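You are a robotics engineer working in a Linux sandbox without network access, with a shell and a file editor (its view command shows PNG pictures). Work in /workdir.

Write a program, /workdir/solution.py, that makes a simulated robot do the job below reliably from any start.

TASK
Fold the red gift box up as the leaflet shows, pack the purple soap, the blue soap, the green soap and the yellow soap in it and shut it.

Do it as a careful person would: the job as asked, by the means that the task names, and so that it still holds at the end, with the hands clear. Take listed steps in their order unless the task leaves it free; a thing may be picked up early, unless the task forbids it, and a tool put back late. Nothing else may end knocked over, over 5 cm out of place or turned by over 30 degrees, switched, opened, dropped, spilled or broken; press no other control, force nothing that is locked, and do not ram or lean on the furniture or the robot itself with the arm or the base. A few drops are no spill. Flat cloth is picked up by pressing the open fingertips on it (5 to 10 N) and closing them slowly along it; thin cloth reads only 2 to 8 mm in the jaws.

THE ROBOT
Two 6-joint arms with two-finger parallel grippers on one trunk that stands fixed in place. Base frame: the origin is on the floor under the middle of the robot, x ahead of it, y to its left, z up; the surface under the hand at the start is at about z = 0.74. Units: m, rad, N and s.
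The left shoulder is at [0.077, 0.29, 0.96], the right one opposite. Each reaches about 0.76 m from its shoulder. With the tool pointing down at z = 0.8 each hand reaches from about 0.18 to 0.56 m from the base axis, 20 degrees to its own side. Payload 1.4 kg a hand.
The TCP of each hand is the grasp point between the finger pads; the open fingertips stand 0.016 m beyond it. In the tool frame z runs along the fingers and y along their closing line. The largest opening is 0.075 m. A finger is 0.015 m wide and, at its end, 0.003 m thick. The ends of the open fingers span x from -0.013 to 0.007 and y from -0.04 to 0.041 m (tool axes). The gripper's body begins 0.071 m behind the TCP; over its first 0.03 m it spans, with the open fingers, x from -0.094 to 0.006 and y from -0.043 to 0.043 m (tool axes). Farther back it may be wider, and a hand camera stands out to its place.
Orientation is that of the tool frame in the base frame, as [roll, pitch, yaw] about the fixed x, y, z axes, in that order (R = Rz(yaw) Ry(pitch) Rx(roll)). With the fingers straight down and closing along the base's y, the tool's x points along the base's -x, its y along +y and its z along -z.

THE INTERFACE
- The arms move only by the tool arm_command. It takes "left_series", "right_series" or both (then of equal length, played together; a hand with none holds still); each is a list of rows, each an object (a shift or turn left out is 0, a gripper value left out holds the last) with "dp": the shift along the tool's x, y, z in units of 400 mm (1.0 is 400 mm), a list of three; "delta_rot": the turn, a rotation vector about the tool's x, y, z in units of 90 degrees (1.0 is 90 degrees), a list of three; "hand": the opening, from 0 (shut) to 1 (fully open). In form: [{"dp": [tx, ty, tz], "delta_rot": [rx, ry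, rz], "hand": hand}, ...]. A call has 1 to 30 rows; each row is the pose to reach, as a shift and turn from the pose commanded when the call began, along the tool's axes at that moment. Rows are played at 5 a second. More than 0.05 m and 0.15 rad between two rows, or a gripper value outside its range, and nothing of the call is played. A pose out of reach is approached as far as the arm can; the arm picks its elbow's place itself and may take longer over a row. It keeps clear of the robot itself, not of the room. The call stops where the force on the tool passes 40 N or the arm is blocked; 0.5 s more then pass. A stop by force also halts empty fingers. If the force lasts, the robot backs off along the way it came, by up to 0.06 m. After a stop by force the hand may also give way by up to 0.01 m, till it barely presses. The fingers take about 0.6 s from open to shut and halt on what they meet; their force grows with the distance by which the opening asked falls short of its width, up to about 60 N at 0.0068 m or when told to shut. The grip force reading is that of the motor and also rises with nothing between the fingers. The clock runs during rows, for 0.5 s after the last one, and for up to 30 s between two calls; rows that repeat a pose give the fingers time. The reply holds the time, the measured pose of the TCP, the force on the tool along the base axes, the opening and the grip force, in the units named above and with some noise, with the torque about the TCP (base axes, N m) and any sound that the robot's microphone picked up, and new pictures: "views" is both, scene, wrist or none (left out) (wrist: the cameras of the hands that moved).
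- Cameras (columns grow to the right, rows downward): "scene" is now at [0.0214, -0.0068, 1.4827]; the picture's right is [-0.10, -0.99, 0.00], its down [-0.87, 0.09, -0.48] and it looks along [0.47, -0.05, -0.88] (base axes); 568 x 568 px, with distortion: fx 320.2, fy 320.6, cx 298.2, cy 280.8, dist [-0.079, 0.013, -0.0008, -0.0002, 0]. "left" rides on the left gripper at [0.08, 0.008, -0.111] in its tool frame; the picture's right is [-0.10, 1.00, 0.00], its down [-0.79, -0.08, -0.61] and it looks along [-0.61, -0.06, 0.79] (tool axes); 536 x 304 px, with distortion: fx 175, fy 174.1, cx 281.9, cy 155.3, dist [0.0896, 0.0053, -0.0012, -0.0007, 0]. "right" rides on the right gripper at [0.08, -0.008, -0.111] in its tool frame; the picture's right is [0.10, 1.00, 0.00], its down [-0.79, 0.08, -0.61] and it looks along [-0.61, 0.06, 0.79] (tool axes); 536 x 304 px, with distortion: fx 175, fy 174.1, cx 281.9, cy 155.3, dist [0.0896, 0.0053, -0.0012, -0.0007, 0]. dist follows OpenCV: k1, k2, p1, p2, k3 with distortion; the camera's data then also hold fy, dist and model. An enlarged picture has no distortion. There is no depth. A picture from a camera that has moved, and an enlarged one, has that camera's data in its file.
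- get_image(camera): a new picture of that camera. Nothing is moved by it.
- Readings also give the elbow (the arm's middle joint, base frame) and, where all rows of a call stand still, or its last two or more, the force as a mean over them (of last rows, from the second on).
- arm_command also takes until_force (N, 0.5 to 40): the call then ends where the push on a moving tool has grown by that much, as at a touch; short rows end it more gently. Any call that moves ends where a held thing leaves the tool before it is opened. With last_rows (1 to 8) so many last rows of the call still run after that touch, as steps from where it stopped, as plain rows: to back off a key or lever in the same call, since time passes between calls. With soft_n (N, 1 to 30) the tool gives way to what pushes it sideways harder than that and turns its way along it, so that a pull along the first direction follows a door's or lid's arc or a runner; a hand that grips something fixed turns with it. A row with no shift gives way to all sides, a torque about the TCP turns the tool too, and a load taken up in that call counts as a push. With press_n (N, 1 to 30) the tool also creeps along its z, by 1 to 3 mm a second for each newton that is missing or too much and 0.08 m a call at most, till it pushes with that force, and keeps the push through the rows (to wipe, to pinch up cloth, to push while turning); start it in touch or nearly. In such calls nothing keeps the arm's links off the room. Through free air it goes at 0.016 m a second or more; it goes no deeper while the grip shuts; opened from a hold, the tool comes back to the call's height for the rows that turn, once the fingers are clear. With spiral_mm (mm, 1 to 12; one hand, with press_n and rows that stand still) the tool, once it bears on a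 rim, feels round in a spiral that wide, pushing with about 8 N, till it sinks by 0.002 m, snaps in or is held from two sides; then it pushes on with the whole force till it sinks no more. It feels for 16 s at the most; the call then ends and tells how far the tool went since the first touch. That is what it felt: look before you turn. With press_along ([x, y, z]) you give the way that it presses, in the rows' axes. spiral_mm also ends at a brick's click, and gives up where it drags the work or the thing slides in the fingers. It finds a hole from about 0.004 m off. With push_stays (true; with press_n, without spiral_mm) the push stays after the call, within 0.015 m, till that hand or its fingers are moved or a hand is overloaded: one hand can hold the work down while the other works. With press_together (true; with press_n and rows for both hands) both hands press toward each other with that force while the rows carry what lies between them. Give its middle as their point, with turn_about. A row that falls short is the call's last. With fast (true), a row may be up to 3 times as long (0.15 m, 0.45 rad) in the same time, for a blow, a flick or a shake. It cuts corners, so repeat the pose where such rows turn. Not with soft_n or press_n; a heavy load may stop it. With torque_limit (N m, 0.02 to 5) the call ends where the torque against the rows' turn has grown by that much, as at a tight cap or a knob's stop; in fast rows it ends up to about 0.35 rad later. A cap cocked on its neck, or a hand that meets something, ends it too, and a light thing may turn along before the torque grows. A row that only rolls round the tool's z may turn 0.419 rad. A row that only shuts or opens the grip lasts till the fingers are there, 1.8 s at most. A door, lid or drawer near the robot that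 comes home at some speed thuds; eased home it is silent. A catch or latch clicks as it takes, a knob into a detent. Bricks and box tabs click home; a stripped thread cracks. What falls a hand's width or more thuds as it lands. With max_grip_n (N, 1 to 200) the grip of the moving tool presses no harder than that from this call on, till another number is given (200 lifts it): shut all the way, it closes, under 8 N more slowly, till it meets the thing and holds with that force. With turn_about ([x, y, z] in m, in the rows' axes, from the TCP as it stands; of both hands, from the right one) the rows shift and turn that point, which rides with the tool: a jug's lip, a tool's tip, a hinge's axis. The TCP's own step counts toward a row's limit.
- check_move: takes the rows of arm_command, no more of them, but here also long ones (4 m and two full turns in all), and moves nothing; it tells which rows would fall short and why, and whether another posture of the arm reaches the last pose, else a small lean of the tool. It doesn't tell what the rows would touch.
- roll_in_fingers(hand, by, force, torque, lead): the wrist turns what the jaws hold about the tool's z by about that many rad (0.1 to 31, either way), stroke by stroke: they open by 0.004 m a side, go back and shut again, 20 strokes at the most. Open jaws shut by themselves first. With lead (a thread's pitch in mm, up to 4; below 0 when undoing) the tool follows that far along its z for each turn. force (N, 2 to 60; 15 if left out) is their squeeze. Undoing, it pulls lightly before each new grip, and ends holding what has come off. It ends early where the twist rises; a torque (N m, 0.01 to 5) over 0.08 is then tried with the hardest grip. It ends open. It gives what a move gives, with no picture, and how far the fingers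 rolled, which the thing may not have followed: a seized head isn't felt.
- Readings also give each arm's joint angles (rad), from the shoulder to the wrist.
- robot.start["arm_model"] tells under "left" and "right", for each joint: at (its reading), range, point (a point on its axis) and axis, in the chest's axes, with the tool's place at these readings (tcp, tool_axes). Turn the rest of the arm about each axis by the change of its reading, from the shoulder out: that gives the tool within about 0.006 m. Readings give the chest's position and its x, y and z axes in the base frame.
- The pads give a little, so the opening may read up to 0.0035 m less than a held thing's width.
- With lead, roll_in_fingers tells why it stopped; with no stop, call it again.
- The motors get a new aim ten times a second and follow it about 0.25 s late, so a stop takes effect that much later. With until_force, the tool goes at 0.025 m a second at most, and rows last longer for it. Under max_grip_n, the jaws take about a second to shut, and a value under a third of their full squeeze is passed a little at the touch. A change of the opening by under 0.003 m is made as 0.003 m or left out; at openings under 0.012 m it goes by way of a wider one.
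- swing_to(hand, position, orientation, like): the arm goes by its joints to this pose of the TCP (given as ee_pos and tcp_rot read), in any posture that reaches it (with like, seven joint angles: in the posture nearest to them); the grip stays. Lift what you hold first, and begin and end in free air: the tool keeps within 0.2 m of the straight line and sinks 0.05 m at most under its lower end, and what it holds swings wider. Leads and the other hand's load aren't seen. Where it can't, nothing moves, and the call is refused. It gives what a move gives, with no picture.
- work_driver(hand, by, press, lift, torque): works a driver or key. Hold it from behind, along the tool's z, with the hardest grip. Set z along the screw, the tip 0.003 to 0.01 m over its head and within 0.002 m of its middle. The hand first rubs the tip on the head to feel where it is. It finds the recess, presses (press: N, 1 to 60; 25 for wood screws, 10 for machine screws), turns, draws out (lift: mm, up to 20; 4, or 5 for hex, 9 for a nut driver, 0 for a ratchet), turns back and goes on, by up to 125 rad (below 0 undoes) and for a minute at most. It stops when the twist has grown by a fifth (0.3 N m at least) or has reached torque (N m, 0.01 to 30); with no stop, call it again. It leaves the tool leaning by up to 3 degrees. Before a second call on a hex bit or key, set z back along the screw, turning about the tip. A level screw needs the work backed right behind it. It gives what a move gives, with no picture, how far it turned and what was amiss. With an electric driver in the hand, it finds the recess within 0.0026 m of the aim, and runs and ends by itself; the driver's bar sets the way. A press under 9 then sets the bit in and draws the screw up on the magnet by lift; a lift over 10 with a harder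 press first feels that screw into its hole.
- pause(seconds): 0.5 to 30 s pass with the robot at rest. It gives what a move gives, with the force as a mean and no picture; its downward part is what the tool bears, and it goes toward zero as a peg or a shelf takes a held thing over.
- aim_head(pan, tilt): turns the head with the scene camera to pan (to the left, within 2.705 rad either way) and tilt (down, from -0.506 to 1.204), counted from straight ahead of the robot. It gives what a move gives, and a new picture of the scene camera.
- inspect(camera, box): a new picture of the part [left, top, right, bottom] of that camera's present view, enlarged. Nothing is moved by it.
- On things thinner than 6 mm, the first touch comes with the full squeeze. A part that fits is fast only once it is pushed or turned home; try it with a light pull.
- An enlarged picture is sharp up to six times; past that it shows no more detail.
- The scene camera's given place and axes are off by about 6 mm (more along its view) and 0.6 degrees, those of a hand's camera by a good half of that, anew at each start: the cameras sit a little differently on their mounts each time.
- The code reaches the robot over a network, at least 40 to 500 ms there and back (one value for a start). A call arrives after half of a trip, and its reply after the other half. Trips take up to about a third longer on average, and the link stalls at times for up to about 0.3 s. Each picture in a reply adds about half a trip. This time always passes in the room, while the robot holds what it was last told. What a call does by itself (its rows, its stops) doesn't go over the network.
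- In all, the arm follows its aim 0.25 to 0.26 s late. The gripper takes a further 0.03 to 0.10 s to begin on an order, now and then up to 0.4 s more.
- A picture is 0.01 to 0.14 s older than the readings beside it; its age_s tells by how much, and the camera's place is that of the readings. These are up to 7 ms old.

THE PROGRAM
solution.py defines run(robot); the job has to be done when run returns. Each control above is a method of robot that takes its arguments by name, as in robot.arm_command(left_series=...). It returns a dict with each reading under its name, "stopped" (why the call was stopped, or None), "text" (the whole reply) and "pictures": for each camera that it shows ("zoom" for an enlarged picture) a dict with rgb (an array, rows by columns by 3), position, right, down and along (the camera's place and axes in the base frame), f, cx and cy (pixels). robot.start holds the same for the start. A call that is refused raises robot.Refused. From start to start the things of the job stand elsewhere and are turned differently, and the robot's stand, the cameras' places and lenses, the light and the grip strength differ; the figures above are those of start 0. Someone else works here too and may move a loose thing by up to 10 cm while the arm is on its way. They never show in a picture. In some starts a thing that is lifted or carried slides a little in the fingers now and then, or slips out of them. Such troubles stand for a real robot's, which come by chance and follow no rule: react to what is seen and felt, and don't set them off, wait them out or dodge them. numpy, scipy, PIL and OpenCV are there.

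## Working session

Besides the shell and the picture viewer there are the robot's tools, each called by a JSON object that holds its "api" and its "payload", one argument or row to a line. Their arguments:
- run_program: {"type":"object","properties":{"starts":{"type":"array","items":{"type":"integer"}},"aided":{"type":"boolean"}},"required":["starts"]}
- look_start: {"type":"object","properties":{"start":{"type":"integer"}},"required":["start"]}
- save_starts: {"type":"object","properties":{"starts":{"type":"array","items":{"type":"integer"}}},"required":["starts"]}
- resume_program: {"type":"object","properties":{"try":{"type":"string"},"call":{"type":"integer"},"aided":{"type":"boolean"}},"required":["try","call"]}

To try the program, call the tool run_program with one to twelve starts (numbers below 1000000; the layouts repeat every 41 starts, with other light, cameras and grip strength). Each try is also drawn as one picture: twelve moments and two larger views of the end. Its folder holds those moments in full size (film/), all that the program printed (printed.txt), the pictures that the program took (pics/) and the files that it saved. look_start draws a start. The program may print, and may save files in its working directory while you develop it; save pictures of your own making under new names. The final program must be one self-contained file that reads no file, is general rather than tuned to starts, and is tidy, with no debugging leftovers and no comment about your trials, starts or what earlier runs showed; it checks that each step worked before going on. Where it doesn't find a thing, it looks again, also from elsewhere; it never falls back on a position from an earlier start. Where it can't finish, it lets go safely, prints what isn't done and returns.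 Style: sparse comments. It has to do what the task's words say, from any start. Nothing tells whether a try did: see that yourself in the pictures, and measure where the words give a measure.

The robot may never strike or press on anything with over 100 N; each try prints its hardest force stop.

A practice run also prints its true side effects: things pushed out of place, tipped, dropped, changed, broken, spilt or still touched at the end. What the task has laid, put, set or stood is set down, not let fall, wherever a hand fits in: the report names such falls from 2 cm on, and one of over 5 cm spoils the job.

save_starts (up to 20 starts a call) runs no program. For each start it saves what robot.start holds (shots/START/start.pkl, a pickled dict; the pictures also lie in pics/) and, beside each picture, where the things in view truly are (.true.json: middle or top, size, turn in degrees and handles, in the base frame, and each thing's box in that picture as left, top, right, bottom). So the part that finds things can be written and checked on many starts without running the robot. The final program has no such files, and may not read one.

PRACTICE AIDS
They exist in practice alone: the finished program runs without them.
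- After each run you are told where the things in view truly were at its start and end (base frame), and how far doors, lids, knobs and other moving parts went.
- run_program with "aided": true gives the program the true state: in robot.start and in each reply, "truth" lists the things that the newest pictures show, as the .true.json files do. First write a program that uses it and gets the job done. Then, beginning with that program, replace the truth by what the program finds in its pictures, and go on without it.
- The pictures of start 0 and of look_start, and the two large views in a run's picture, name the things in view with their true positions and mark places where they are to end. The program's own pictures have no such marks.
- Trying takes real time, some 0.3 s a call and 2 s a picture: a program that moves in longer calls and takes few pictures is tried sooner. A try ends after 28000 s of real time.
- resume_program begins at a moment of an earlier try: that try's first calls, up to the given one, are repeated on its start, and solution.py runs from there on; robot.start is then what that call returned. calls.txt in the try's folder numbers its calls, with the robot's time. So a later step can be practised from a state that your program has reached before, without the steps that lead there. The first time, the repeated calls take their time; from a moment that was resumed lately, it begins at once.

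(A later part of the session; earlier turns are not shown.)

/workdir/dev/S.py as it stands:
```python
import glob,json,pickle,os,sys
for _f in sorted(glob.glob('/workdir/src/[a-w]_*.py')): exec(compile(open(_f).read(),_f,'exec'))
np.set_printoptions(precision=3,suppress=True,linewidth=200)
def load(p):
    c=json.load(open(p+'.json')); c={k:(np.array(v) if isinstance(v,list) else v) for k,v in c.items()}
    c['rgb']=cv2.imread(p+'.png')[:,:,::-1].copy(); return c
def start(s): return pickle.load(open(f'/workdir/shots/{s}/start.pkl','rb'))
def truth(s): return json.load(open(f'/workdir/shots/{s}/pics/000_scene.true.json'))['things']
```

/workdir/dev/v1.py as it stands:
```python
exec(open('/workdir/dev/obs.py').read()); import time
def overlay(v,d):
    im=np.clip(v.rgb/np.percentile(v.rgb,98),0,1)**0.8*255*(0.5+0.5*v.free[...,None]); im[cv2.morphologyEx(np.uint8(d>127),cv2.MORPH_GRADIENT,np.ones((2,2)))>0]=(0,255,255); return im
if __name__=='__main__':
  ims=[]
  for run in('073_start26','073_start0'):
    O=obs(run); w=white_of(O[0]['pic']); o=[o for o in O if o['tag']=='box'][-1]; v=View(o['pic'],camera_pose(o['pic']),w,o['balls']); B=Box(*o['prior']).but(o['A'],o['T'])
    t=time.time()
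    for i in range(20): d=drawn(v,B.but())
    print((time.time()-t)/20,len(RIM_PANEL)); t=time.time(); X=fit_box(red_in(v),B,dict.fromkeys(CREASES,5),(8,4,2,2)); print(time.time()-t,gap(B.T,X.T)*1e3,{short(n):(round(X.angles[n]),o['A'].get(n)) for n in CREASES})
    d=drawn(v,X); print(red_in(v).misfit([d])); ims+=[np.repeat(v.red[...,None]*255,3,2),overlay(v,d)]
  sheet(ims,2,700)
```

```bash
cd /workdir && cat mk.py dev/harness.py dev/x_sides.py dev/ed.py dev/obs.py dev/dry.py; ls dev runs | head -120
```

```text
# mk.py [aided] [EXTRA.py] [RUN:CALL]   -> solution.py with the dev harness
import sys,glob,base64,pickle,py_compile,numpy as np
A=sys.argv[1:]; src=''.join(open(f).read().rstrip()+'\n\n\n' for f in sorted(glob.glob('/workdir/src/[a-w]_*.py')))
if A==['final']: out=src.rstrip()+'\n'
else:
    ck=[a for a in A if ':' in a]; st=None
    if ck: run,n=ck[0].split(':'); st=base64.b64encode(open(glob.glob(f'/workdir/runs/{run}*/ck{n}.pkl')[0],'rb').read()).decode()
    out=src+f'STATE={st!r}\n'+open('/workdir/dev/harness.py').read()
    for a in A:
        if a.endswith('.py'): out+=open(a).read()
open('/workdir/solution.py','w').write(out); py_compile.compile('/workdir/solution.py',doraise=True); print(len(out.split('\n')),'lines')
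import pickle,base64,time,traceback
np.set_printoptions(precision=3,suppress=True,linewidth=200)
NAMES={'right side':'side+','left side':'side-','right front ear':'front ear+','left front ear':'front ear-','right back ear':'back ear+','left back ear':'back ear-','front wall':'front','wall top':'rim','inner wall':'inner','back wall':'back','lid':'lid','right lid wing':'wing+','left lid wing':'wing-','lid flap':'flap'}
short=lambda n:n.replace('front ear','fe').replace('back ear','be')
LOGF=open('log.txt','w'); OBS=[]; BRIEF=[]; T_START=time.time()
def log(*a): print(*a,file=LOGF,flush=True)
def brief(s): BRIEF.append(s); log('##',s)
G=globals()
def hook(name,owner=None):
    def deco(f):
        old=getattr(owner,name) if owner else G.get(name)
        g=lambda *a,**k:f(old,*a,**k)
        if owner: setattr(owner,name,g)
        else: G[name]=g
    return deco
Rig.n=0; Rig.watch=None; Rig.truth=None
@hook('call',Rig)
def _(old,s,name,**k):
    r=old(s,name,**k); s.n+=1
    more=[l for l in r['text'].split('\n') if not l.startswith(('left_','right_','chest','head pan','clock')) and 'joints allow' not in l and not l.startswith('stops so far')]
    if more and name=='arm_command':
        log('  !',s.n,' | '.join(more)[:260]); t=' '.join(more)
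        BRIEF.append('!%d:'%s.n+('slip' if 'held thing' in t else 'reach' if 'out of reach' in t else 'stop' if r['stopped'] else t.replace('heard: ','')[:14]))
    if 'truth' in r and r.get('pictures'): s.truth=r['truth']
    return r
def true_box(s,prior):
    T={t['name'][13:] or 'box':t for t in s.truth if t['name'].startswith('red')}; A={NAMES[k]:v['now'] for k,v in T.items() if k in NAMES}; P=prior.T
    if 'box' in T: c=T['box']['centre']; P=lying(c[0],c[1],T['box']['yaw']*DEG)
    B=prior.but(A,P)
    if 'back' not in A and 'lid' in T:
        c=T['lid']['centre']; l=B.angles['lid']*DEG; y=apply(inv(P),c)[1]-0.0865
        B=B.but({'back':(np.arctan2(c[2]-0.7415,y)-np.arctan2(0.0816*np.sin(l),0.048+0.0816*np.cos(l)))/DEG})
    return B,set(A),T.get('box',{}).get('tilt',0)
def true_soaps(s): return [pose(t['centre'],turn([0,0,t['yaw']*DEG])) for t in s.truth if t['name']=='soap']
def fmt(B,names): return ','.join('%.0f'%B.angles[n] for n in names)
def keep(s,tag,pic,**more):
    OBS.append(dict(tag=tag,n=s.n,pic={**{k:v for k,v in pic.items() if k!='rgb'},'png':cv2.imencode('.png',pic['rgb'][:,:,::-1])[1].tobytes()},truth=s.truth,balls=s.balls(),skew=s.skew,white=s.white,room=pickle.dumps(s.room.__dict__),
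        prior=s.box and (s.box.T,s.box.angles),reply={k:v for k,v in s.reply.items() if k not in('pictures','truth')},arm={h:(s.arm[h].errors,s.arm[h].mount) for h in SIDE},**more))
TAG=['survey',()]
@hook('view_of')
def _(old,s,camera,picture=None):
    if picture is not None and camera!='scene': return old(s,camera,picture)
    picture=picture or picture_of(s,camera)
    keep(s,TAG[0],picture,camera=camera,names=TAG[1]); return old(s,camera,picture)
def picture_of(s,camera): return s.call('get_image',camera=camera)['pictures'][camera]
def tagged(name,tag):
    @hook(name)
    def _(old,s,*a):
        was=TAG[:]; TAG[:]=tag,a[0] if a else ()
        try: return old(s,*a)
        finally: TAG[:]=was
for _a in(('see_box','box'),('see_soaps','soaps'),('box_still_there','still'),('soap_offset','hover'),('calibrate','cal')): tagged(*_a)
Rig.world=np.eye(4)
@hook('survey')
def _(old,s):
    old(s); r=s.room; f=inv(r.edge)@r.leaflet[0][0]
    if s.truth: s.world=s.box.T@inv(true_box(s,s.box)[0].T)
    log('survey edge %.0f %.1f deep %.0f ends %.0f %.0f leaflet %.0f %.0f'%(r.edge[:3,3]@r.edge[:3,0]*1e3,np.arctan2(r.edge[1,0],r.edge[0,0])/DEG,r.deep*1e3,r.ends[0]*1e3,r.ends[1]*1e3,f[0,3]*1e3-100,f[1,3]*1e3),'skew',(gap(np.eye(4),s.skew)*1e3).round(),'world',(gap(inv(s.world)@s.box.T,s.box.T)*1e3).round())
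@hook('see_box')
def _(old,s,names=()):
    was=s.box; mf=[]; keepf=G['find_box']
    def fb(*a): r=keepf(*a); mf.append(round(r[1],2)); return r
    G['find_box']=fb
    try: old(s,names)
    finally: G['find_box']=keepf
    B=s.box; d=gap(was.T,B.T); X,seen,tilt=true_box(s,B) if s.truth else (B,set(),0); e=gap(s.world@X.T,B.T)
    log('  box',s.n,edge_xy(s,B.T),'moved',(B.T[:3,:3].T@d[:3]*1e3).round()[:2],'%.1f'%(d[5]/DEG),'err',(e[:2]*1e3).round(),'%.1f'%(e[5]/DEG),mf,'tilt %s'%tilt if tilt else '',' '.join('%s %.0f%s'%(short(n),B.angles[n],'/%.0f'%X.angles[n] if n in seen else '') for n in CREASES if max(abs(B.angles[n]),abs(X.angles[n]))>1))
    names=list(names)
    if names: BRIEF[-1]+='='+fmt(B,names[:3] if 'side' not in names[0] else names[:1])
    bad=[short(n)+'%.0f/%.0f'%(B.angles[n],X.angles[n]) for n in seen if abs(B.angles[n]-X.angles[n])>9]
    if bad: brief('VIS[%s]'%' '.join(bad))
@hook('see_soaps')
def _(old,s):
    was=dict(s.room.soaps); old(s); S=true_soaps(s) if s.truth else []
    for n,T in s.room.soaps.items():
        m=np.linalg.norm(gap(was[n],T)[:2]) if n in was else 1; U=min(S+[T@pose([1,0,0])],key=lambda U:np.linalg.norm((s.world@U)[:2,3]-T[:2,3])); e=gap(s.world@U,T)
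        if m>0.006 or 0.006<np.linalg.norm(e[:3])<0.9: log('  soap',n,edge_xy(s,T),'moved %.0f'%(m*1e3),'err',(e[:3]*1e3).round(),'%.0f'%(wrap(e[5],np.pi)/DEG),[t['tilt'] for t in s.truth or [] if t['name']=='soap' and t['tilt']])
@hook('box_still_there')
def _(old,s):
    r=old(s)
    if not r: brief('boxmoved')
    return r
@hook('soap_offset')
def _(old,s,n,h):
    r=old(s,n,h); T=s.room.soaps[n]
    if r is None: brief('soapgone')
    else: d=gap(T,r@T); log('     offset',(T[:3,:3].T@d[:3]*1e3).round()[:2],'%.0f'%(d[5]/DEG))
    return r
CALS=[]
@hook('fit_camera')
def _(old,*a): r=old(*a); CALS.append(round(r[1],2)); return r
@hook('calibrate')
def _(old,s,h):
    CALS.clear(); old(s,h); a=s.arm[h]
    log('cal',h,len(a.views),(a.errors[:6]/DEG).round(1),(a.errors[6:9]*1e3).round(1),(a.errors[12:]*1e3).round(1),'res',*[round(1e3*np.linalg.norm((a.camera(r)@inv(a.mount)-v@inv(a.mount))[:3,3]),1) for r,v in a.views],'mf',*CALS)
    brief('cal%d'%len(a.views))
def state(s): return pickle.dumps({**{k:v for k,v in s.__dict__.items() if k not in('robot','reply','arm','room','box','truth','watch','job','scene','last_look')},'scene':{k:s.scene.__dict__[k] for k in('T','f','centre','dist','size')},'arm':{h:s.arm[h].__dict__ for h in SIDE},'room':s.room.__dict__,'box':(s.box.T,s.box.angles)})
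def checkpoint(s,tag):
    open(f'ck{s.n}.pkl','wb').write(state(s)); log('CK',s.n,tag,'t=%.0f clock=%.0f'%(time.time()-T_START,s.reply['clock'])); pickle.dump(OBS,open('obs.pkl','wb'))
def restore(s):
    d=pickle.loads(base64.b64decode(STATE))
    for h in SIDE: s.arm[h].__dict__.update(d['arm'][h])
    s.room.__dict__.update(d.pop('room')); s.box=Box(*d.pop('box')); d.pop('arm'); s.scene=View.__new__(View); s.scene.__dict__.update(d.pop('scene')); s.__dict__.update(d)
def where_in(s,h):
    B=s.box.T; W=inv(B)@s.where(h); return (W[:3,3]*1000+[0,0,1.5])
RAW=[]
@hook('advance',Stroke)
def _(old,k,end):
    s=k.rig; job=s.job; W=k.work; R=s.box.T[:3,:3].T; i=lambda v:' '.join('%d'%round(x) for x in v)
    for e in [*range(k.done+CHUNK,end,CHUNK),end]:
        old(k,e); miss=k.miss(); j=e-1; mark=W.marks.get(e,''); t=''; B=None
        if k.helpers and AIDED and (WATCH==2 and mark not in('table','press') and k.loads[k.hand][j].any() or WATCH and (mark in('held','deepest','rolled','latch','ajar') or W.grips.get(e)==200) or WATCH==3):
            s.truth=None; picture_of(s,'scene'); tr=s.truth or []; B,seen,tilt=true_box(s,s.box) if tr else (s.box,set(),0)
            if not set(job.moving)<=seen: picture_of(s,k.hand); s.truth=tr+[x for x in s.truth or [] if x['name'] not in {y['name'] for y in tr}]; B,seen,tilt=true_box(s,s.box)
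            t='true %s d %s%s'%(','.join('%.0f'%B.angles[n] if n in seen else '?' for n in job.moving+[n for n in ALSO if n not in job.moving]),(R@(s.world@B.T-s.box.T)[:3,3]*1000).round()[:2],' tilt %s'%tilt if tilt else '')
        log('    ',s.n,j,mark,fmt(W.boxes[j],job.moving) if k.helpers else '',t,'w%.0f e[%s] L[%s] x[%s] F[%s] t%.0f'%(s.width(k.hand)*1e3,i(-R@miss*1000),i(R@k.loads[k.hand][j,:3]),i(R@k.extra),i(R@s.reply[k.hand+'_force']),s.trim[k.hand][2]*1e3),
            *['| e[%s] F[%s] t%.0f'%(i(R@(s.where(o)-k.poses[o][j])[:3,3]*1000),i(R@s.reply[o+'_force']),s.trim[o][2]*1e3) for o in k.helpers])
Rig.job=None
@hook('perform')
def _(old,s,job,h,a,b):
    checkpoint(s,'before '+job.moving[0]); z=job.work.poses[a,len(job.work.boxes)//3]; p=job.helper.poses[b,9]
    log('  job',job.moving[0],h,'z',z[:3,2].round(2),'x',z[:3,0].round(1),'p',(z[:2,3]*1e3).round(),'| pin',(p[:2,3]*1e3).round(),p[:3,2].round(2),'from',fmt(s.box,job.moving))
    BRIEF.append(short(job.moving[-1] if len(job.moving)==1 else {3:job.moving[0],5:'roll'}[len(job.moving)] if 'lid' not in job.after or job.after['lid']<60 else 'lid')+h[0].upper())
    s.job=job; old(s,job,h,a,b); s.job=None
def edge_xy(s,T): return '%.0f,%.0f,%.0f'%(*(apply(inv(s.room.edge),T[:3,3])[:2]*1e3),wrap(np.arctan2(T[1,0],T[0,0])-np.arctan2(s.room.edge[1,0],s.room.edge[0,0])-np.pi)/DEG)
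for _name in('tow_box','drag_blank'):
    @hook(_name)
    def _(old,s,goal,_name=_name): checkpoint(s,_name); log('  ',_name,edge_xy(s,s.box.T),'->',edge_xy(s,goal)); BRIEF.append(_name[:3]); old(s,goal)
@hook('carry')
def _(old,s,n,h,f,w,l,g):
    checkpoint(s,'carry'); log('  carry',n,h,edge_xy(s,s.room.soaps[n]),'->',edge_xy(s,g),'leans %.0f %.0f tip %.0f'%(lean_of(f),lean_of(l),np.arccos(min(1,g[2,2]))/DEG)); old(s,n,h,f,w,l,g)
    d=gap(g,s.room.soaps[n]); brief('%s%s(%.0f)'%('PK' if in_tray(s.box,g) else 'pk',h[0].upper(),np.linalg.norm(d[:2])*1e3)); log('     off',(g[:3,:3].T@d[:3]*1e3).round(),'%.0f'%(wrap(d[5],np.pi)/DEG))
@hook('draw_nearer')
def _(old,s,n):
    T=s.room.soaps[n]; r=old(s,n)
    if r: brief('draw(%.0f)'%(np.linalg.norm(gap(T,s.room.soaps[n])[:2])*1e3))
    return r
@hook('plan_places')
def _(old,s,jobs):
    if not hasattr(s,'plan'): s.plan=old(s,jobs)
    log('plan',[(short(n),edge_xy(s,P@HOME)) for n,P in s.plan[0].items()]); return s.plan
def run(robot):
    if STATE:
        for h in(*SIDE,'scene'): robot.start.setdefault('pictures',{}).setdefault(h,dict(position=[0,0,0],right=[1,0,0],down=[0,1,0],along=[0,0,1],rgb=np.uint8(np.random.rand(8,8,3)*200)))
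    G['AIDED']='truth' in robot.start; s=Rig(robot)
    if STATE: restore(s); G['survey']=G['calibrate']=lambda *a:None
    try: MAIN(s); brief('DONE')
    except (Failed,robot.Refused) as e: brief('FAILED %s'%e); log(traceback.format_exc())
    except Exception: brief('ERROR '+traceback.format_exc()[-700:])
    pickle.dump(OBS,open('obs.pkl','wb'))
    if LOOK_AWAY:
        try: s.robot.aim_head(pan=2.6,tilt=-0.4)
        except Exception: pass
    print(' '.join(BRIEF),'| n=%d clock=%.0f t=%.0f'%(s.n,s.reply['clock'],time.time()-T_START))
CHUNK=99; LOOK_AWAY=False; WATCH=1; ALSO=[]; MAIN=lambda s:do_the_job(s)
WATCH=2
@hook('perform')
def _(old,s,job,h,a,b):
    roll='side+' in job.after and 'rim' in job.after
    G.update(CHUNK=1 if roll else 99,WATCH=2,ALSO=['front ear+','front ear-','side+','side-'] if roll else []); old(s,job,h,a,b)
    if roll: s.rolled=True
@hook('folded')
def _(old,s,name,tries): return tries>0 if name=='inner' else old(s,name,tries)
def MAIN(s):
    survey(s); look(s)
    for h in SIDE: calibrate(s,h)
    jobs=nominal_jobs(); places,passed=plan_places(s,jobs); clear_the_table(s,passed,places['lid'][:3,3])
    fold(s,list(places)[:6],jobs,places); checkpoint(s,'end')
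import re,sys
def sub(path,old,new,count=1):
    s=open(path).read()
    assert s.count(old)>=1,(path,old[:80])
    assert count==0 or s.count(old)==count,(path,s.count(old),old[:80])
    open(path,'w').write(s.replace(old,new))
def cut(path,start,end,new):
    s=open(path).read(); i=s.index(start); j=s.index(end,i+1) if end else len(s)
    open(path,'w').write(s[:i]+new+s[j:])
exec(open('/workdir/dev/lay.py').read().split("if __name__")[0])
NAMES={'right side':'side+','left side':'side-','right front ear':'front ear+','left front ear':'front ear-','right back ear':'back ear+','left back ear':'back ear-','front wall':'front','wall top':'rim','inner wall':'inner','back wall':'back','lid':'lid','right lid wing':'wing+','left lid wing':'wing-','lid flap':'flap'}
short=lambda n:n.replace('front ear','fe').replace('back ear','be')
def obs(run):
    O=pickle.load(open(glob.glob(f'/workdir/runs/{run}/obs.pkl')[0],'rb'))
    for o in O:
        o['pic']['rgb']=cv2.imdecode(np.frombuffer(o['pic']['png'],np.uint8),1)[:,:,::-1].copy()
        T={t['name'][13:] or 'box':t for t in o['truth'] or [] if t['name'].startswith('red')}; o['A']={NAMES[k]:v['now'] for k,v in T.items() if k in NAMES}
        o['T']=lying(*T['box']['centre'][:2],T['box']['yaw']*DEG) if 'box' in T else None
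    return O
def sheet(ims,cols,w,path='/workdir/pics/m.png'):
    ims=[cv2.resize(np.uint8(im),(w,int(im.shape[0]*w/im.shape[1])),interpolation=cv2.INTER_AREA) for im in ims]; h=max(i.shape[0] for i in ims); ims=[np.pad(i,((0,h-i.shape[0]),(0,0),(0,0))) for i in ims]
    ims+=[0*ims[0]]*(-len(ims)%cols); cv2.imwrite(path,np.vstack([np.hstack(ims[i:i+cols]) for i in range(0,len(ims),cols)])[:,:,::-1])
# kinematic dry run of the whole program: python dev/dry.py STARTS...
exec(open('/workdir/dev/fake.py').read())
import time,traceback
short=lambda n:n.replace('front ear','fe').replace('back ear','be')
class Bot:
    class Refused(Exception): pass
    def __init__(s,n): s.start=start(n); s.r={k:v for k,v in s.start.items() if k!='pictures'}; s.rows=0; s.calls=0
    def arm_command(s,**k):
        r=dict(s.r,stopped=None,text='',heard='click click' if k.get('max_grip_n')==9 else ''); s.calls+=1
        for h in SIDE:
            S=k.get(h+'_series')
            if not S: continue
            assert 1<=len(S)<=30
            T0=pose(r[h+'_ee_pos'],Rotation.from_euler('xyz',r[h+'_tcp_rot']).as_matrix()); last=T0
            for row in S:
                T=T0@pose(np.array(row['dp'])*0.4,turn(np.array(row['delta_rot'])*np.pi/2)); d=gap(last,T); last=T
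                assert np.linalg.norm(d[:3])<=0.05 and np.linalg.norm(d[3:])<=0.15,d
                if leeway(joints(h,T@TIP))<-4: OUT.append('REACH!')
            r[h+'_ee_pos']=T[:3,3]; r[h+'_tcp_rot']=Rotation.from_matrix(T[:3,:3]).as_euler('xyz'); w=S[-1]['hand']*JAWS; r[h+'_opening']=0.044 if abs(w-SHUT_ON_SOAP)<1e-6 and CARRY else w
        s.rows+=len(k.get('left_series') or k['right_series']); s.r=r; return r
CARRY=False; OUT=[]
def survey(rig):
    f=fake(N); rig.room=f.room; rig.box=f.box; rig.scene=view_of(rig,"scene",rig.robot.start["pictures"]["scene"]); rig.stand_aside()
def calibrate(rig,hand): pass
def see_box(rig,names=()): rig.stand_aside()
def see_soaps(rig): pass
def box_still_there(rig): return True
def soap_offset(rig,name,hand): return np.eye(4)
def edge_xy(rig,p): return '%.0f,%.0f'%tuple((apply(inv(rig.room.edge),p)[:2]-[0,apply(inv(rig.room.edge),LAY[N%41]['T'][:3,3])[1]])*1e3)
def wrap_(name,f):
    old=globals()[name]
    def g(*a,**k):
        global CARRY
        OUT.append(f(*a,**k)); CARRY=name=='carry'; return old(*a,**k)
    globals()[name]=g
wrap_('perform',lambda rig,job,h,a,b:short(list(job.after)[0])+h[0].upper())
wrap_('tow_box',lambda rig,g:'tow[%s]'%edge_xy(rig,g[:3,3])); wrap_('drag_blank',lambda rig,g:'drag[%s]'%edge_xy(rig,g[:3,3]))
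wrap_('carry',lambda rig,n,h,f,w,l,g:'%s%d%s(%s;%.0f/%.0f/%.0f)'%('PACK' if in_tray(rig.box,g) else 'park',n,h[0].upper(),'' if in_tray(rig.box,g) else edge_xy(rig,g[:3,3]),lean_of(f),lean_of(l),np.arccos(min(1,g[2,2]))/DEG))
wrap_('draw_nearer',lambda rig,n:'draw%d'%n)
Stroke.miss=lambda k:np.zeros(3); Stroke.bear=lambda k,h:0; Rig.where=lambda s,h:s.aim(h)
JOBS=nominal_jobs(); nominal_jobs=lambda:JOBS
_mk={}
for _n,_f in list(MAKERS.items()): MAKERS[_n]=lambda box,name,rng:JOBS[name]
if __name__=='__main__':
  for N in map(int,sys.argv[1:]):
    OUT.clear(); t=time.time(); b=Bot(N); rig=Rig(b)
    try: do_the_job(rig); OUT.append('OK')
    except Failed as e: OUT.append('FAILED '+str(e))
    print(N,' '.join(OUT),'| rows %d calls %d %.0fs'%(b.rows,b.calls,time.time()-t),flush=True)
    pickle.dump((rig.room,rig.box.T,rig.box.angles),open(f'/tmp/dry{N}.pkl','wb'))
dev:
S.py
dry.py
ed.py
fake.py
harness.py
lay.pkl
lay.py
mont.py
obs.py
probe.pkl
stub.py
t20.py
t21.py
t22.py
t23.py
t24.py
t25.py
t30.py
t31.py
t32.py
t33.py
t34.py
v1.py
v2.py
v3.py
v4.py
v5.py
v6.py
x_seat.py
x_sides.py

runs:
002_start1
005_start19
006_start19
007_start19
008_start4
009_start4
010_start4
011_start4
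012_start4
013_start4
014_start34
015_start34
016_start34
017_start34
018_start0
018_start34
018_start4
019_start25
020_start34
021_start34
022_start34
023_start34
024_start34
025_start34
026_start34
027_start34
028_start26
029_start26
030_start26
031_start26
032_start26
033_start26
034_start26
035_start26
036_start26
037_start26
038_start26
039_start26
040_start26
041_start26
042_start26
043_start26
044_start26
045_start26
046_start26
047_start26
048_start26
049_start26
050_start26
051_start26
052_start26
053_start26
054_start26
055_start26
056_start26
057_start26
058_start26
059_start26
060_start26
061_start26
062_start26
063_start26
064_start26
065_start26
066_start26
067_start26
068_start26
069_start1
069_start26
070_start0
070_start1
070_start14
070_start16
070_start26
070_start3
070_start4
070_start9
071_start26
072_start3
073_start0
073_start16
073_start26
073_start3
073_start4
073_start9
074_start0
074_start1
```

```bash
cd /workdir; ls pics | head -50; cat /tmp/a.py /tmp/b.py dev/v6.py
```

```text
m.png
map16.png
map17.png
map3.png
map4.png
exec(open('/workdir/dev/v6.py').read())
out={}
for run in sys.argv[1:]:
  O=obs(run)
  for h in SIDE:
    V=[]
    for o in [o for o in O if o['tag']=='cal' and o['camera']==h][1:]:
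        v,R=vw(o); P=Box(*o['prior']); v.cover(*R.soap_blocks()); a=Arm.__new__(Arm); a.hand=h; a.errors,a.mount=o['arm'][h]
        T,mf=fit_camera(v,P,0.015,0.06,(16,16,8,8,4,2))
        v.T=nudged(T,np.r_[np.random.normal(0,0.005,3),np.random.normal(0,0.02,3)]); T2,_=fit_camera(v,P,0.015,0.06,(8,4,2))
        V.append((a.read(o['reply']),T,mf*1e3,np.linalg.norm(gap(T@inv(a.mount),T2@inv(a.mount))[:3])*1e3,T[2,3]-TABLE))
    out[run,h]=(a.mount,V)
pickle.dump(out,open('/tmp/cal%s.pkl'%sys.argv[1][9:],'wb'))
exec(open('/workdir/dev/S.py').read())
D={**pickle.load(open('/tmp/cal0.pkl','rb')),**pickle.load(open('/tmp/cal14.pkl','rb'))}
def fit(h,mount,V):
    a=Arm.__new__(Arm); a.hand=h; a.mount=mount; a.errors=np.zeros(15); a.views=[v[:2] for v in V[:-1]]; a.learn(*V[-1][:2]); return a
ALL=[]
for (run,h),(mount,V) in D.items():
    a=fit(h,mount,V); loo=[]
    for i,v in enumerate(V):
        b=fit(h,mount,V[:i]+V[i+1:]); loo.append(gap(b.camera(v[0])@inv(mount),v[1]@inv(mount))[:3]*1e3); ALL.append((np.linalg.norm(loo[-1]),*v[2:]))
    print(run[9:],h[0],(a.errors[12:]*1e3).round(),' '.join('%.1f(%.2f,%.1f,%d)'%(np.linalg.norm(l),v[2],v[3],v[4]*1e3) for l,v in zip(loo,V)))
A=np.array(ALL); print(np.median(A[A[:,1]<0.8,0]),np.median(A[A[:,1]>0.8,0]),np.corrcoef(A.T)[0])
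exec(open('/workdir/dev/obs.py').read()); exec(open('/workdir/dev/v1.py').read().split('#main')[0]) if 0 else None
def vw(o):
    c=o['camera']; R=Room(); R.__dict__.update(pickle.loads(o['room']))
    if c in SIDE:
        a=Arm.__new__(Arm); a.hand=c; a.errors,a.mount=o['arm'][c]; T=a.camera(a.read(o['reply']))
    else: T=camera_pose(o['pic'])@o['skew']
    return View(o['pic'],T,o['white'][c],o['balls']).cover(*R.leaflet),R
def over(v,boxes,cols=((0,255,0),(0,128,255),(255,255,0)),k=1):
    im=np.uint8(np.clip(v.rgb,0,255)*(0.45+0.55*v.free[...,None])); im=cv2.resize(im,None,fx=k,fy=k)
    for B,c in zip(boxes,cols):
        for n,F in B.frames.items(): cv2.polylines(im,np.int32([(v.project(apply(F,OUTLINE[n]))+0.5)*k*16-8]),True,c,1,cv2.LINE_AA,4)
    return im
```

View /workdir/start0/pics/000_scene.png

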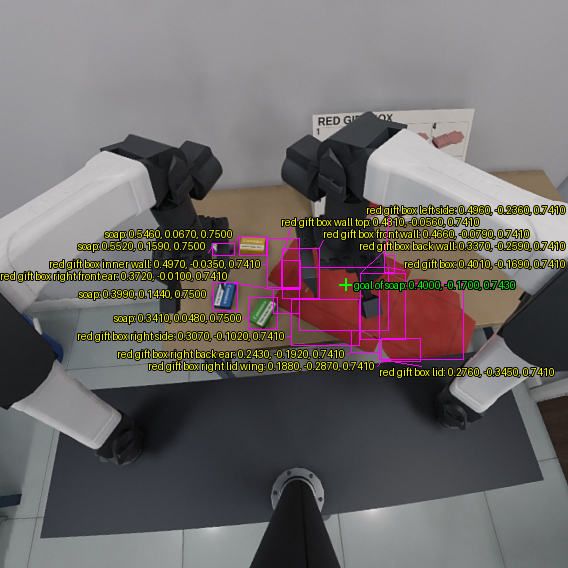

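```bash
cd /workdir && cat runs/074*/printed.txt | cut -c1-400; awk '/CK 242/,/CK 3[0-9][0-9] end/' runs/074_start3/log.txt | cut -c1-150 | grep -v "^  soap" | head -52
```

```text
cal5 cal5 pkL(6) pkL(7) pkL(9) side+L=114 tow ERROR :f(old,*a,**k)
                    ~^^^^^^^^^^^^
  File "solution.py", line 2325, in _
    def _(old,s,goal,_name=_name): checkpoint(s,_name); log('  ',_name,edge_xy(s,s.box.T),'->',edge_xy(s,goal)); BRIEF.append(_name[:3]); old(s,goal)
                                                                                                                                          ~~~^^^^^^^^
  File "solution.py", line 1861, in tow_box
    grips, liking = wall_grips(rig.box)
                    ~~~~~~~~~~^^^^^^^^^
  File "solution.py", line 1855, in wall_grips
    return np.concatenate(grips), np.concatenate(likings)
           ~~~~~~~~~~~~~~^^^^^^^
ValueError: need at least one array to concatenate
 | n=120 clock=228 t=311
cal5 cal5 pkL(3) pkL(7) draw(63) dra side+L=88 tow side-R=91 fe+L=78 tow fe-L=76 frontL=0,0,0 tow frontL=26,27,15 VIS[inner15/3] frontL=53,87,8 VIS[inner8/44 rim87/57] DONE | n=343 clock=632 t=703
cal5 cal5 pkL(1) pkL(2) pkR(7) pkR(4) dra dra side+L=1 side+L=88 side-R=85 fe+L=76 tow fe-R=76 frontL=41,0,7 frontL=46,39,37 DONE | n=333 clock=597 t=670
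cal4 cal4 !53:slip pkL(136) pkL(10) pkL(12) soapgone pkL(311) pkL(7) pkL(5) dra dra side+L=83 tow tow side-L=85 tow fe+L=74 tow tow fe-L=76 frontL=0,0,3 frontL=0,0,1 frontL=1,0,2 frontL=1,0,0 frontL=3,14,3 FAILED the front does not stay folded | n=368 clock=639 t=793
cal7 cal6 dra side+L !77:stop=9 side+L=124 VIS[fe+-25/-14] tow ERROR :f(old,*a,**k)
                    ~^^^^^^^^^^^^
  File "solution.py", line 2325, in _
    def _(old,s,goal,_name=_name): checkpoint(s,_name); log('  ',_name,edge_xy(s,s.box.T),'->',edge_xy(s,goal)); BRIEF.append(_name[:3]); old(s,goal)
                                                                                                                                          ~~~^^^^^^^^
  File "solution.py", line 1861, in tow_box
    grips, liking = wall_grips(rig.box)
                    ~~~~~~~~~~^^^^^^^^^
  File "solution.py", line 1855, in wall_grips
    return np.concatenate(grips), np.concatenate(likings)
           ~~~~~~~~~~~~~~^^^^^^^
ValueError: need at least one array to concatenate
 | n=122 clock=252 t=352
cal6 cal6 pkL(3) dra side+L=88 side-R=89 fe+L=76 tow fe-R=75 frontL=0,1,2 frontL=2,1,1 frontL=41,13,3 frontL=57,8,99 VIS[rim8/34 inner99/71] DONE | n=323 clock=569 t=701
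CK 242 before front t=574 clock=456
  job front left z [-0.34  0.24 -0.91] x [ 0.9  0.1 -0.3] p [ -18. -162.] | pin [-37.  56.] [ 0.53 -0.31 -0.79] from 2,1,1
     246 4  0,0,0  w50 e[-1 -1 1] L[0 0 0] x[0 0 0] F[1 0 1] t1 | e[-2 1 -1] F[0 1 10] t-1
     247 6 table 0,0,0  w50 e[4 0 1] L[0 0 -4] x[0 0 0] F[0 -2 10] t-0 | e[-2 1 -1] F[0 1 11] t-0
     248 8 table 0,0,0  w50 e[2 -1 0] L[0 0 -13] x[0 0 0] F[2 0 17] t-0 | e[-2 1 -1] F[-1 0 18] t-0
     250 17 held 8,8,7 true 7,8,7 d [-0. -0.] w51 e[3 1 -3] L[0 9 -1] x[0 0 0] F[3 -9 2] t-0 | e[-1 3 -1] F[-3 3 20] t-0
     251 23  2,2,2  w51 e[1 0 1] L[0 0 0] x[0 0 0] F[0 -1 1] t-0 | e[-1 2 -1] F[-1 1 24] t-0
     252 25 table 2,2,2  w51 e[4 0 -1] L[0 0 -5] x[0 0 0] F[4 0 10] t-1 | e[-2 2 -1] F[1 0 21] t-0
     254 35 held 13,14,11 true 10,9,8 d [1. 0.] w48 e[4 -5 -5] L[0 6 -1] x[0 0 0] F[-1 -8 1] t-1 | e[-1 2 -1] F[-1 0 21] t-0
     256 36  19,21,13 true 18,13,11 d [1. 0.] w41 e[3 -6 0] L[0 4 -1] x[2 -1 5] F[-4 -7 0] t-1 | e[-1 4 -1] F[0 -1 25] t0
     258 37  28,27,13 true 25,23,14 d [0. 1.] w36 e[2 -6 0] L[0 3 0] x[0 1 3] F[3 -6 1] t-1 | e[-1 3 -1] F[-1 1 18] t0
     260 38  41,33,12 true 53,22,8 d [0. 1.] w31 e[-1 10 1] L[0 4 -1] x[-1 2 1] F[2 -3 1] t-1 | e[-1 3 -1] F[1 3 22] t0
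     262 39  55,36,10 true 69,18,6 d [0. 1.] w31 e[-1 8 0] L[0 3 -2] x[0 0 2] F[2 -3 -1] t-1 | e[-2 3 -1] F[-1 0 23] t0
     264 40  70,38,10 true 80,18,5 d [0. 1.] w31 e[-1 1 0] L[0 3 -3] x[0 -1 3] F[-2 -2 -1] t-1 | e[0 4 -2] F[0 -1 22] t0
     266 41  82,38,10 true 90,17,5 d [0. 1.] w31 e[-1 -1 0] L[0 2 -3] x[0 -1 3] F[4 -3 1] t-1 | e[0 5 -2] F[-1 -2 22] t0
     267 49  41,33,12  w30 e[1 1 -4] L[0 0 0] x[0 0 0] F[0 0 -1] t-1 | e[2 1 -1] F[0 0 -2] t0
  box 270 96,146,3 moved [-0.  2.] -0.1 err [-0. -1.] -0.2 [np.float64(0.02)]  front 41 rim 13 inner 3/1 side+ 80 fe+ 78/76 be+ -36/-38 side- 82/82 fe
CK 271 before front t=627 clock=504
  job front left z [-0.34  0.09 -0.94] x [ 0.9  0.  -0.3] p [  0. -73.] | pin [-13.  65.] [ 0.66 -0.01 -0.75] from 41,13,3
     275 1  41,13,3  w60 e[0 1 0] L[0 0 0] x[0 0 0] F[2 0 1] t-1 | e[-1 0 1] F[0 0 1] t-0
     276 2  41,13,3  w60 e[0 1 0] L[0 0 0] x[0 0 0] F[2 0 0] t-1 | e[0 1 0] F[1 1 2] t-0
     277 3  41,13,3  w60 e[-1 -2 2] L[0 0 0] x[0 0 0] F[0 -1 2] t-1 | e[-3 -1 -1] F[0 1 10] t0
     278 4  41,13,3  w60 e[-1 -1 2] L[0 0 0] x[0 0 0] F[0 -1 2] t-1 | e[-3 -1 -1] F[-2 -2 9] t0
     279 5  41,13,3  w60 e[3 1 -3] L[0 0 0] x[0 0 0] F[-3 -1 0] t-3 | e[-3 -1 -1] F[-1 0 14] t0
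     281 6  65,17,5 true 70,12,2,84,85,78,82 d [ 0. -1.] w60 e[2 3 -3] L[0 1 0] x[0 0 0] F[-4 0 -1] t-3 | e[-3 -1 -1] F[1 1 16] t0
     283 7  89,25,7 true 91,20,6,94,96,78,82 d [ 0. -1.] w60 e[1 -3 -3] L[0 2 -1] x[0 0 0] F[-4 -3 1] t-3 | e[-3 0 -1] F[-1 -1 22] t0
     285 8  90,50,12 true 93,49,13,104,108,79,82 d [ 0. -1.] w60 e[2 -3 -2] L[0 2 -4] x[0 0 0] F[-1 -4 4] t-3 | e[-3 0 -1] F[-1 -2 22] t0
     287 9  90,72,14 true 92,51,37,106,106,82,82 d [ 0. -1.] w60 e[2 -5 3] L[0 0 -5] x[0 0 0] F[2 -5 17] t-3 | e[-3 0 -1] F[-1 -1 23] t0
     289 10  90,88,16 true 91,39,70,101,100,85,84 d [ 0. -1.] w54 e[1 -6 7] L[0 -1 -6] x[0 0 0] F[5 -5 26] t-3 | e[-3 0 -1] F[-1 -1 23] t0
     291 11  90,90,32 true 88,59,81,89,89,86,86 d [ 0. -1.] w45 e[3 -5 -4] L[0 -3 -5] x[0 0 0] F[1 0 5] t-3 | e[-3 0 -1] F[-2 0 22] t0
     293 12  90,90,48 true 88,58,94,89,89,87,87 d [ 0. -1.] w36 e[4 -5 -3] L[0 -4 -4] x[0 0 0] F[2 2 3] t-3 | e[-2 0 -1] F[-1 0 23] t0
     294 13  90,90,62  w26 e[4 2 -1] L[0 0 0] x[0 0 0] F[-1 -1 3] t-3 | e[-3 0 -1] F[-1 0 22] t0
     296 14 rolled 90,90,76 true 89,60,109,90,90,88,88 d [ 0. -1.] w17 e[3 1 0] L[0 0 0] x[0 0 0] F[-3 0 2] t-3 | e[-3 0 -1] F[-1 0 24] t0
     297 15  90,90,90  w9 e[3 1 -4] L[0 0 0] x[0 0 0] F[1 -1 -2] t-3 | e[-2 0 -1] F[-1 0 24] t0
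     298 16  90,90,90  w9 e[3 1 -4] L[0 0 0] x[0 0 0] F[2 -1 -3] t-3 | e[-2 0 -1] F[-1 -1 23] t0
     299 17  90,90,90  w9 e[3 1 -4] L[0 0 0] x[0 0 0] F[2 0 -3] t-3 | e[-2 0 -1] F[-2 -1 23] t0
     300 18  90,90,90  w9 e[3 1 -4] L[0 0 0] x[0 0 0] F[2 0 -3] t-3 | e[-2 0 -1] F[-1 -1 23] t0
     301 19  90,90,90  w9 e[3 1 -4] L[0 0 0] x[0 0 0] F[2 0 -2] t-3 | e[-2 0 -1] F[-2 0 23] t0
     302 20  90,90,90  w9 e[3 1 -4] L[0 0 0] x[0 0 0] F[2 0 -4] t-3 | e[-2 0 -1] F[-1 -1 23] t0
     303 21  90,90,90  w9 e[3 1 -4] L[0 0 0] x[0 0 0] F[1 1 -2] t-3 | e[-2 0 -1] F[-1 0 23] t0
     305 22  90,90,90 true 90,60,119,90,90,88,88 d [ 0. -1.] w9 e[2 1 -3] L[0 0 -4] x[0 0 0] F[4 -1 7] t-3 | e[-2 0 -1] F[-2 0 23] t0
     307 23  90,90,90 true 90,60,119,90,90,88,88 d [ 0. -1.] w9 e[2 2 -1] L[0 0 -8] x[0 0 0] F[0 1 9] t-3 | e[-2 0 -1] F[-1 0 23] t0
     309 24  90,90,90 true 90,60,119,90,90,88,88 d [ 0. -1.] w9 e[2 2 -3] L[0 0 -10] x[0 0 0] F[0 0 9] t-3 | e[-2 0 -1] F[-1 0 22] t0
     311 25 latch 90,90,90 true 90,60,119,90,90,88,88 d [ 0. -1.] w9 e[2 2 -4] L[0 0 -10] x[0 0 0] F[1 -1 10] t-3 | e[-2 0 -1] F[-1 0 23] t0
     312 26  90,90,90  w30 e[2 7 -5] L[0 0 0] x[0 0 0] F[-1 2 -2] t-3 | e[-2 0 -1] F[-2 0 22] t0
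     313 27  90,90,90  w30 e[3 7 -4] L[0 0 0] x[0 0 0] F[-2 2 -1] t-3 | e[-2 0 -1] F[-2 0 23] t0
     315 28  90,90,90 true 88,49,107,89,89,88,88 d [ 0. -1.] w30 e[2 7 -4] L[0 0 0] x[0 0 0] F[-1 2 -2] t-3 | e[-2 0 -1] F[-1 0 22] t0
     316 29  90,90,90  w30 e[2 7 -5] L[0 0 0] x[0 0 0] F[-1 1 -2] t-3 | e[-3 0 -1] F[-2 -1 24] t0
     317 30  90,90,90  w30 e[1 2 -4] L[0 0 0] x[0 0 0] F[-1 0 -2] t-3 | e[-3 0 -1] F[0 2 8] t0
     318 31  90,90,90  w30 e[1 2 -4] L[0 0 0] x[0 0 0] F[-1 0 -2] t-3 | e[0 0 0] F[-1 -1 -2] t0
     319 32  90,90,90  w30 e[1 2 -4] L[0 0 0] x[0 0 0] F[0 0 0] t-3 | e[1 2 0] F[0 0 -3] t0
  box 322 96,146,3 moved [1. 0.] 0.1 err [-1. -0.] 0.9 [np.float64(0.13)]  front 57 rim 8/34 inner 99/71 side+ 88/88 fe+ 90/86 be+ -36/-38 side- 88 fe
```

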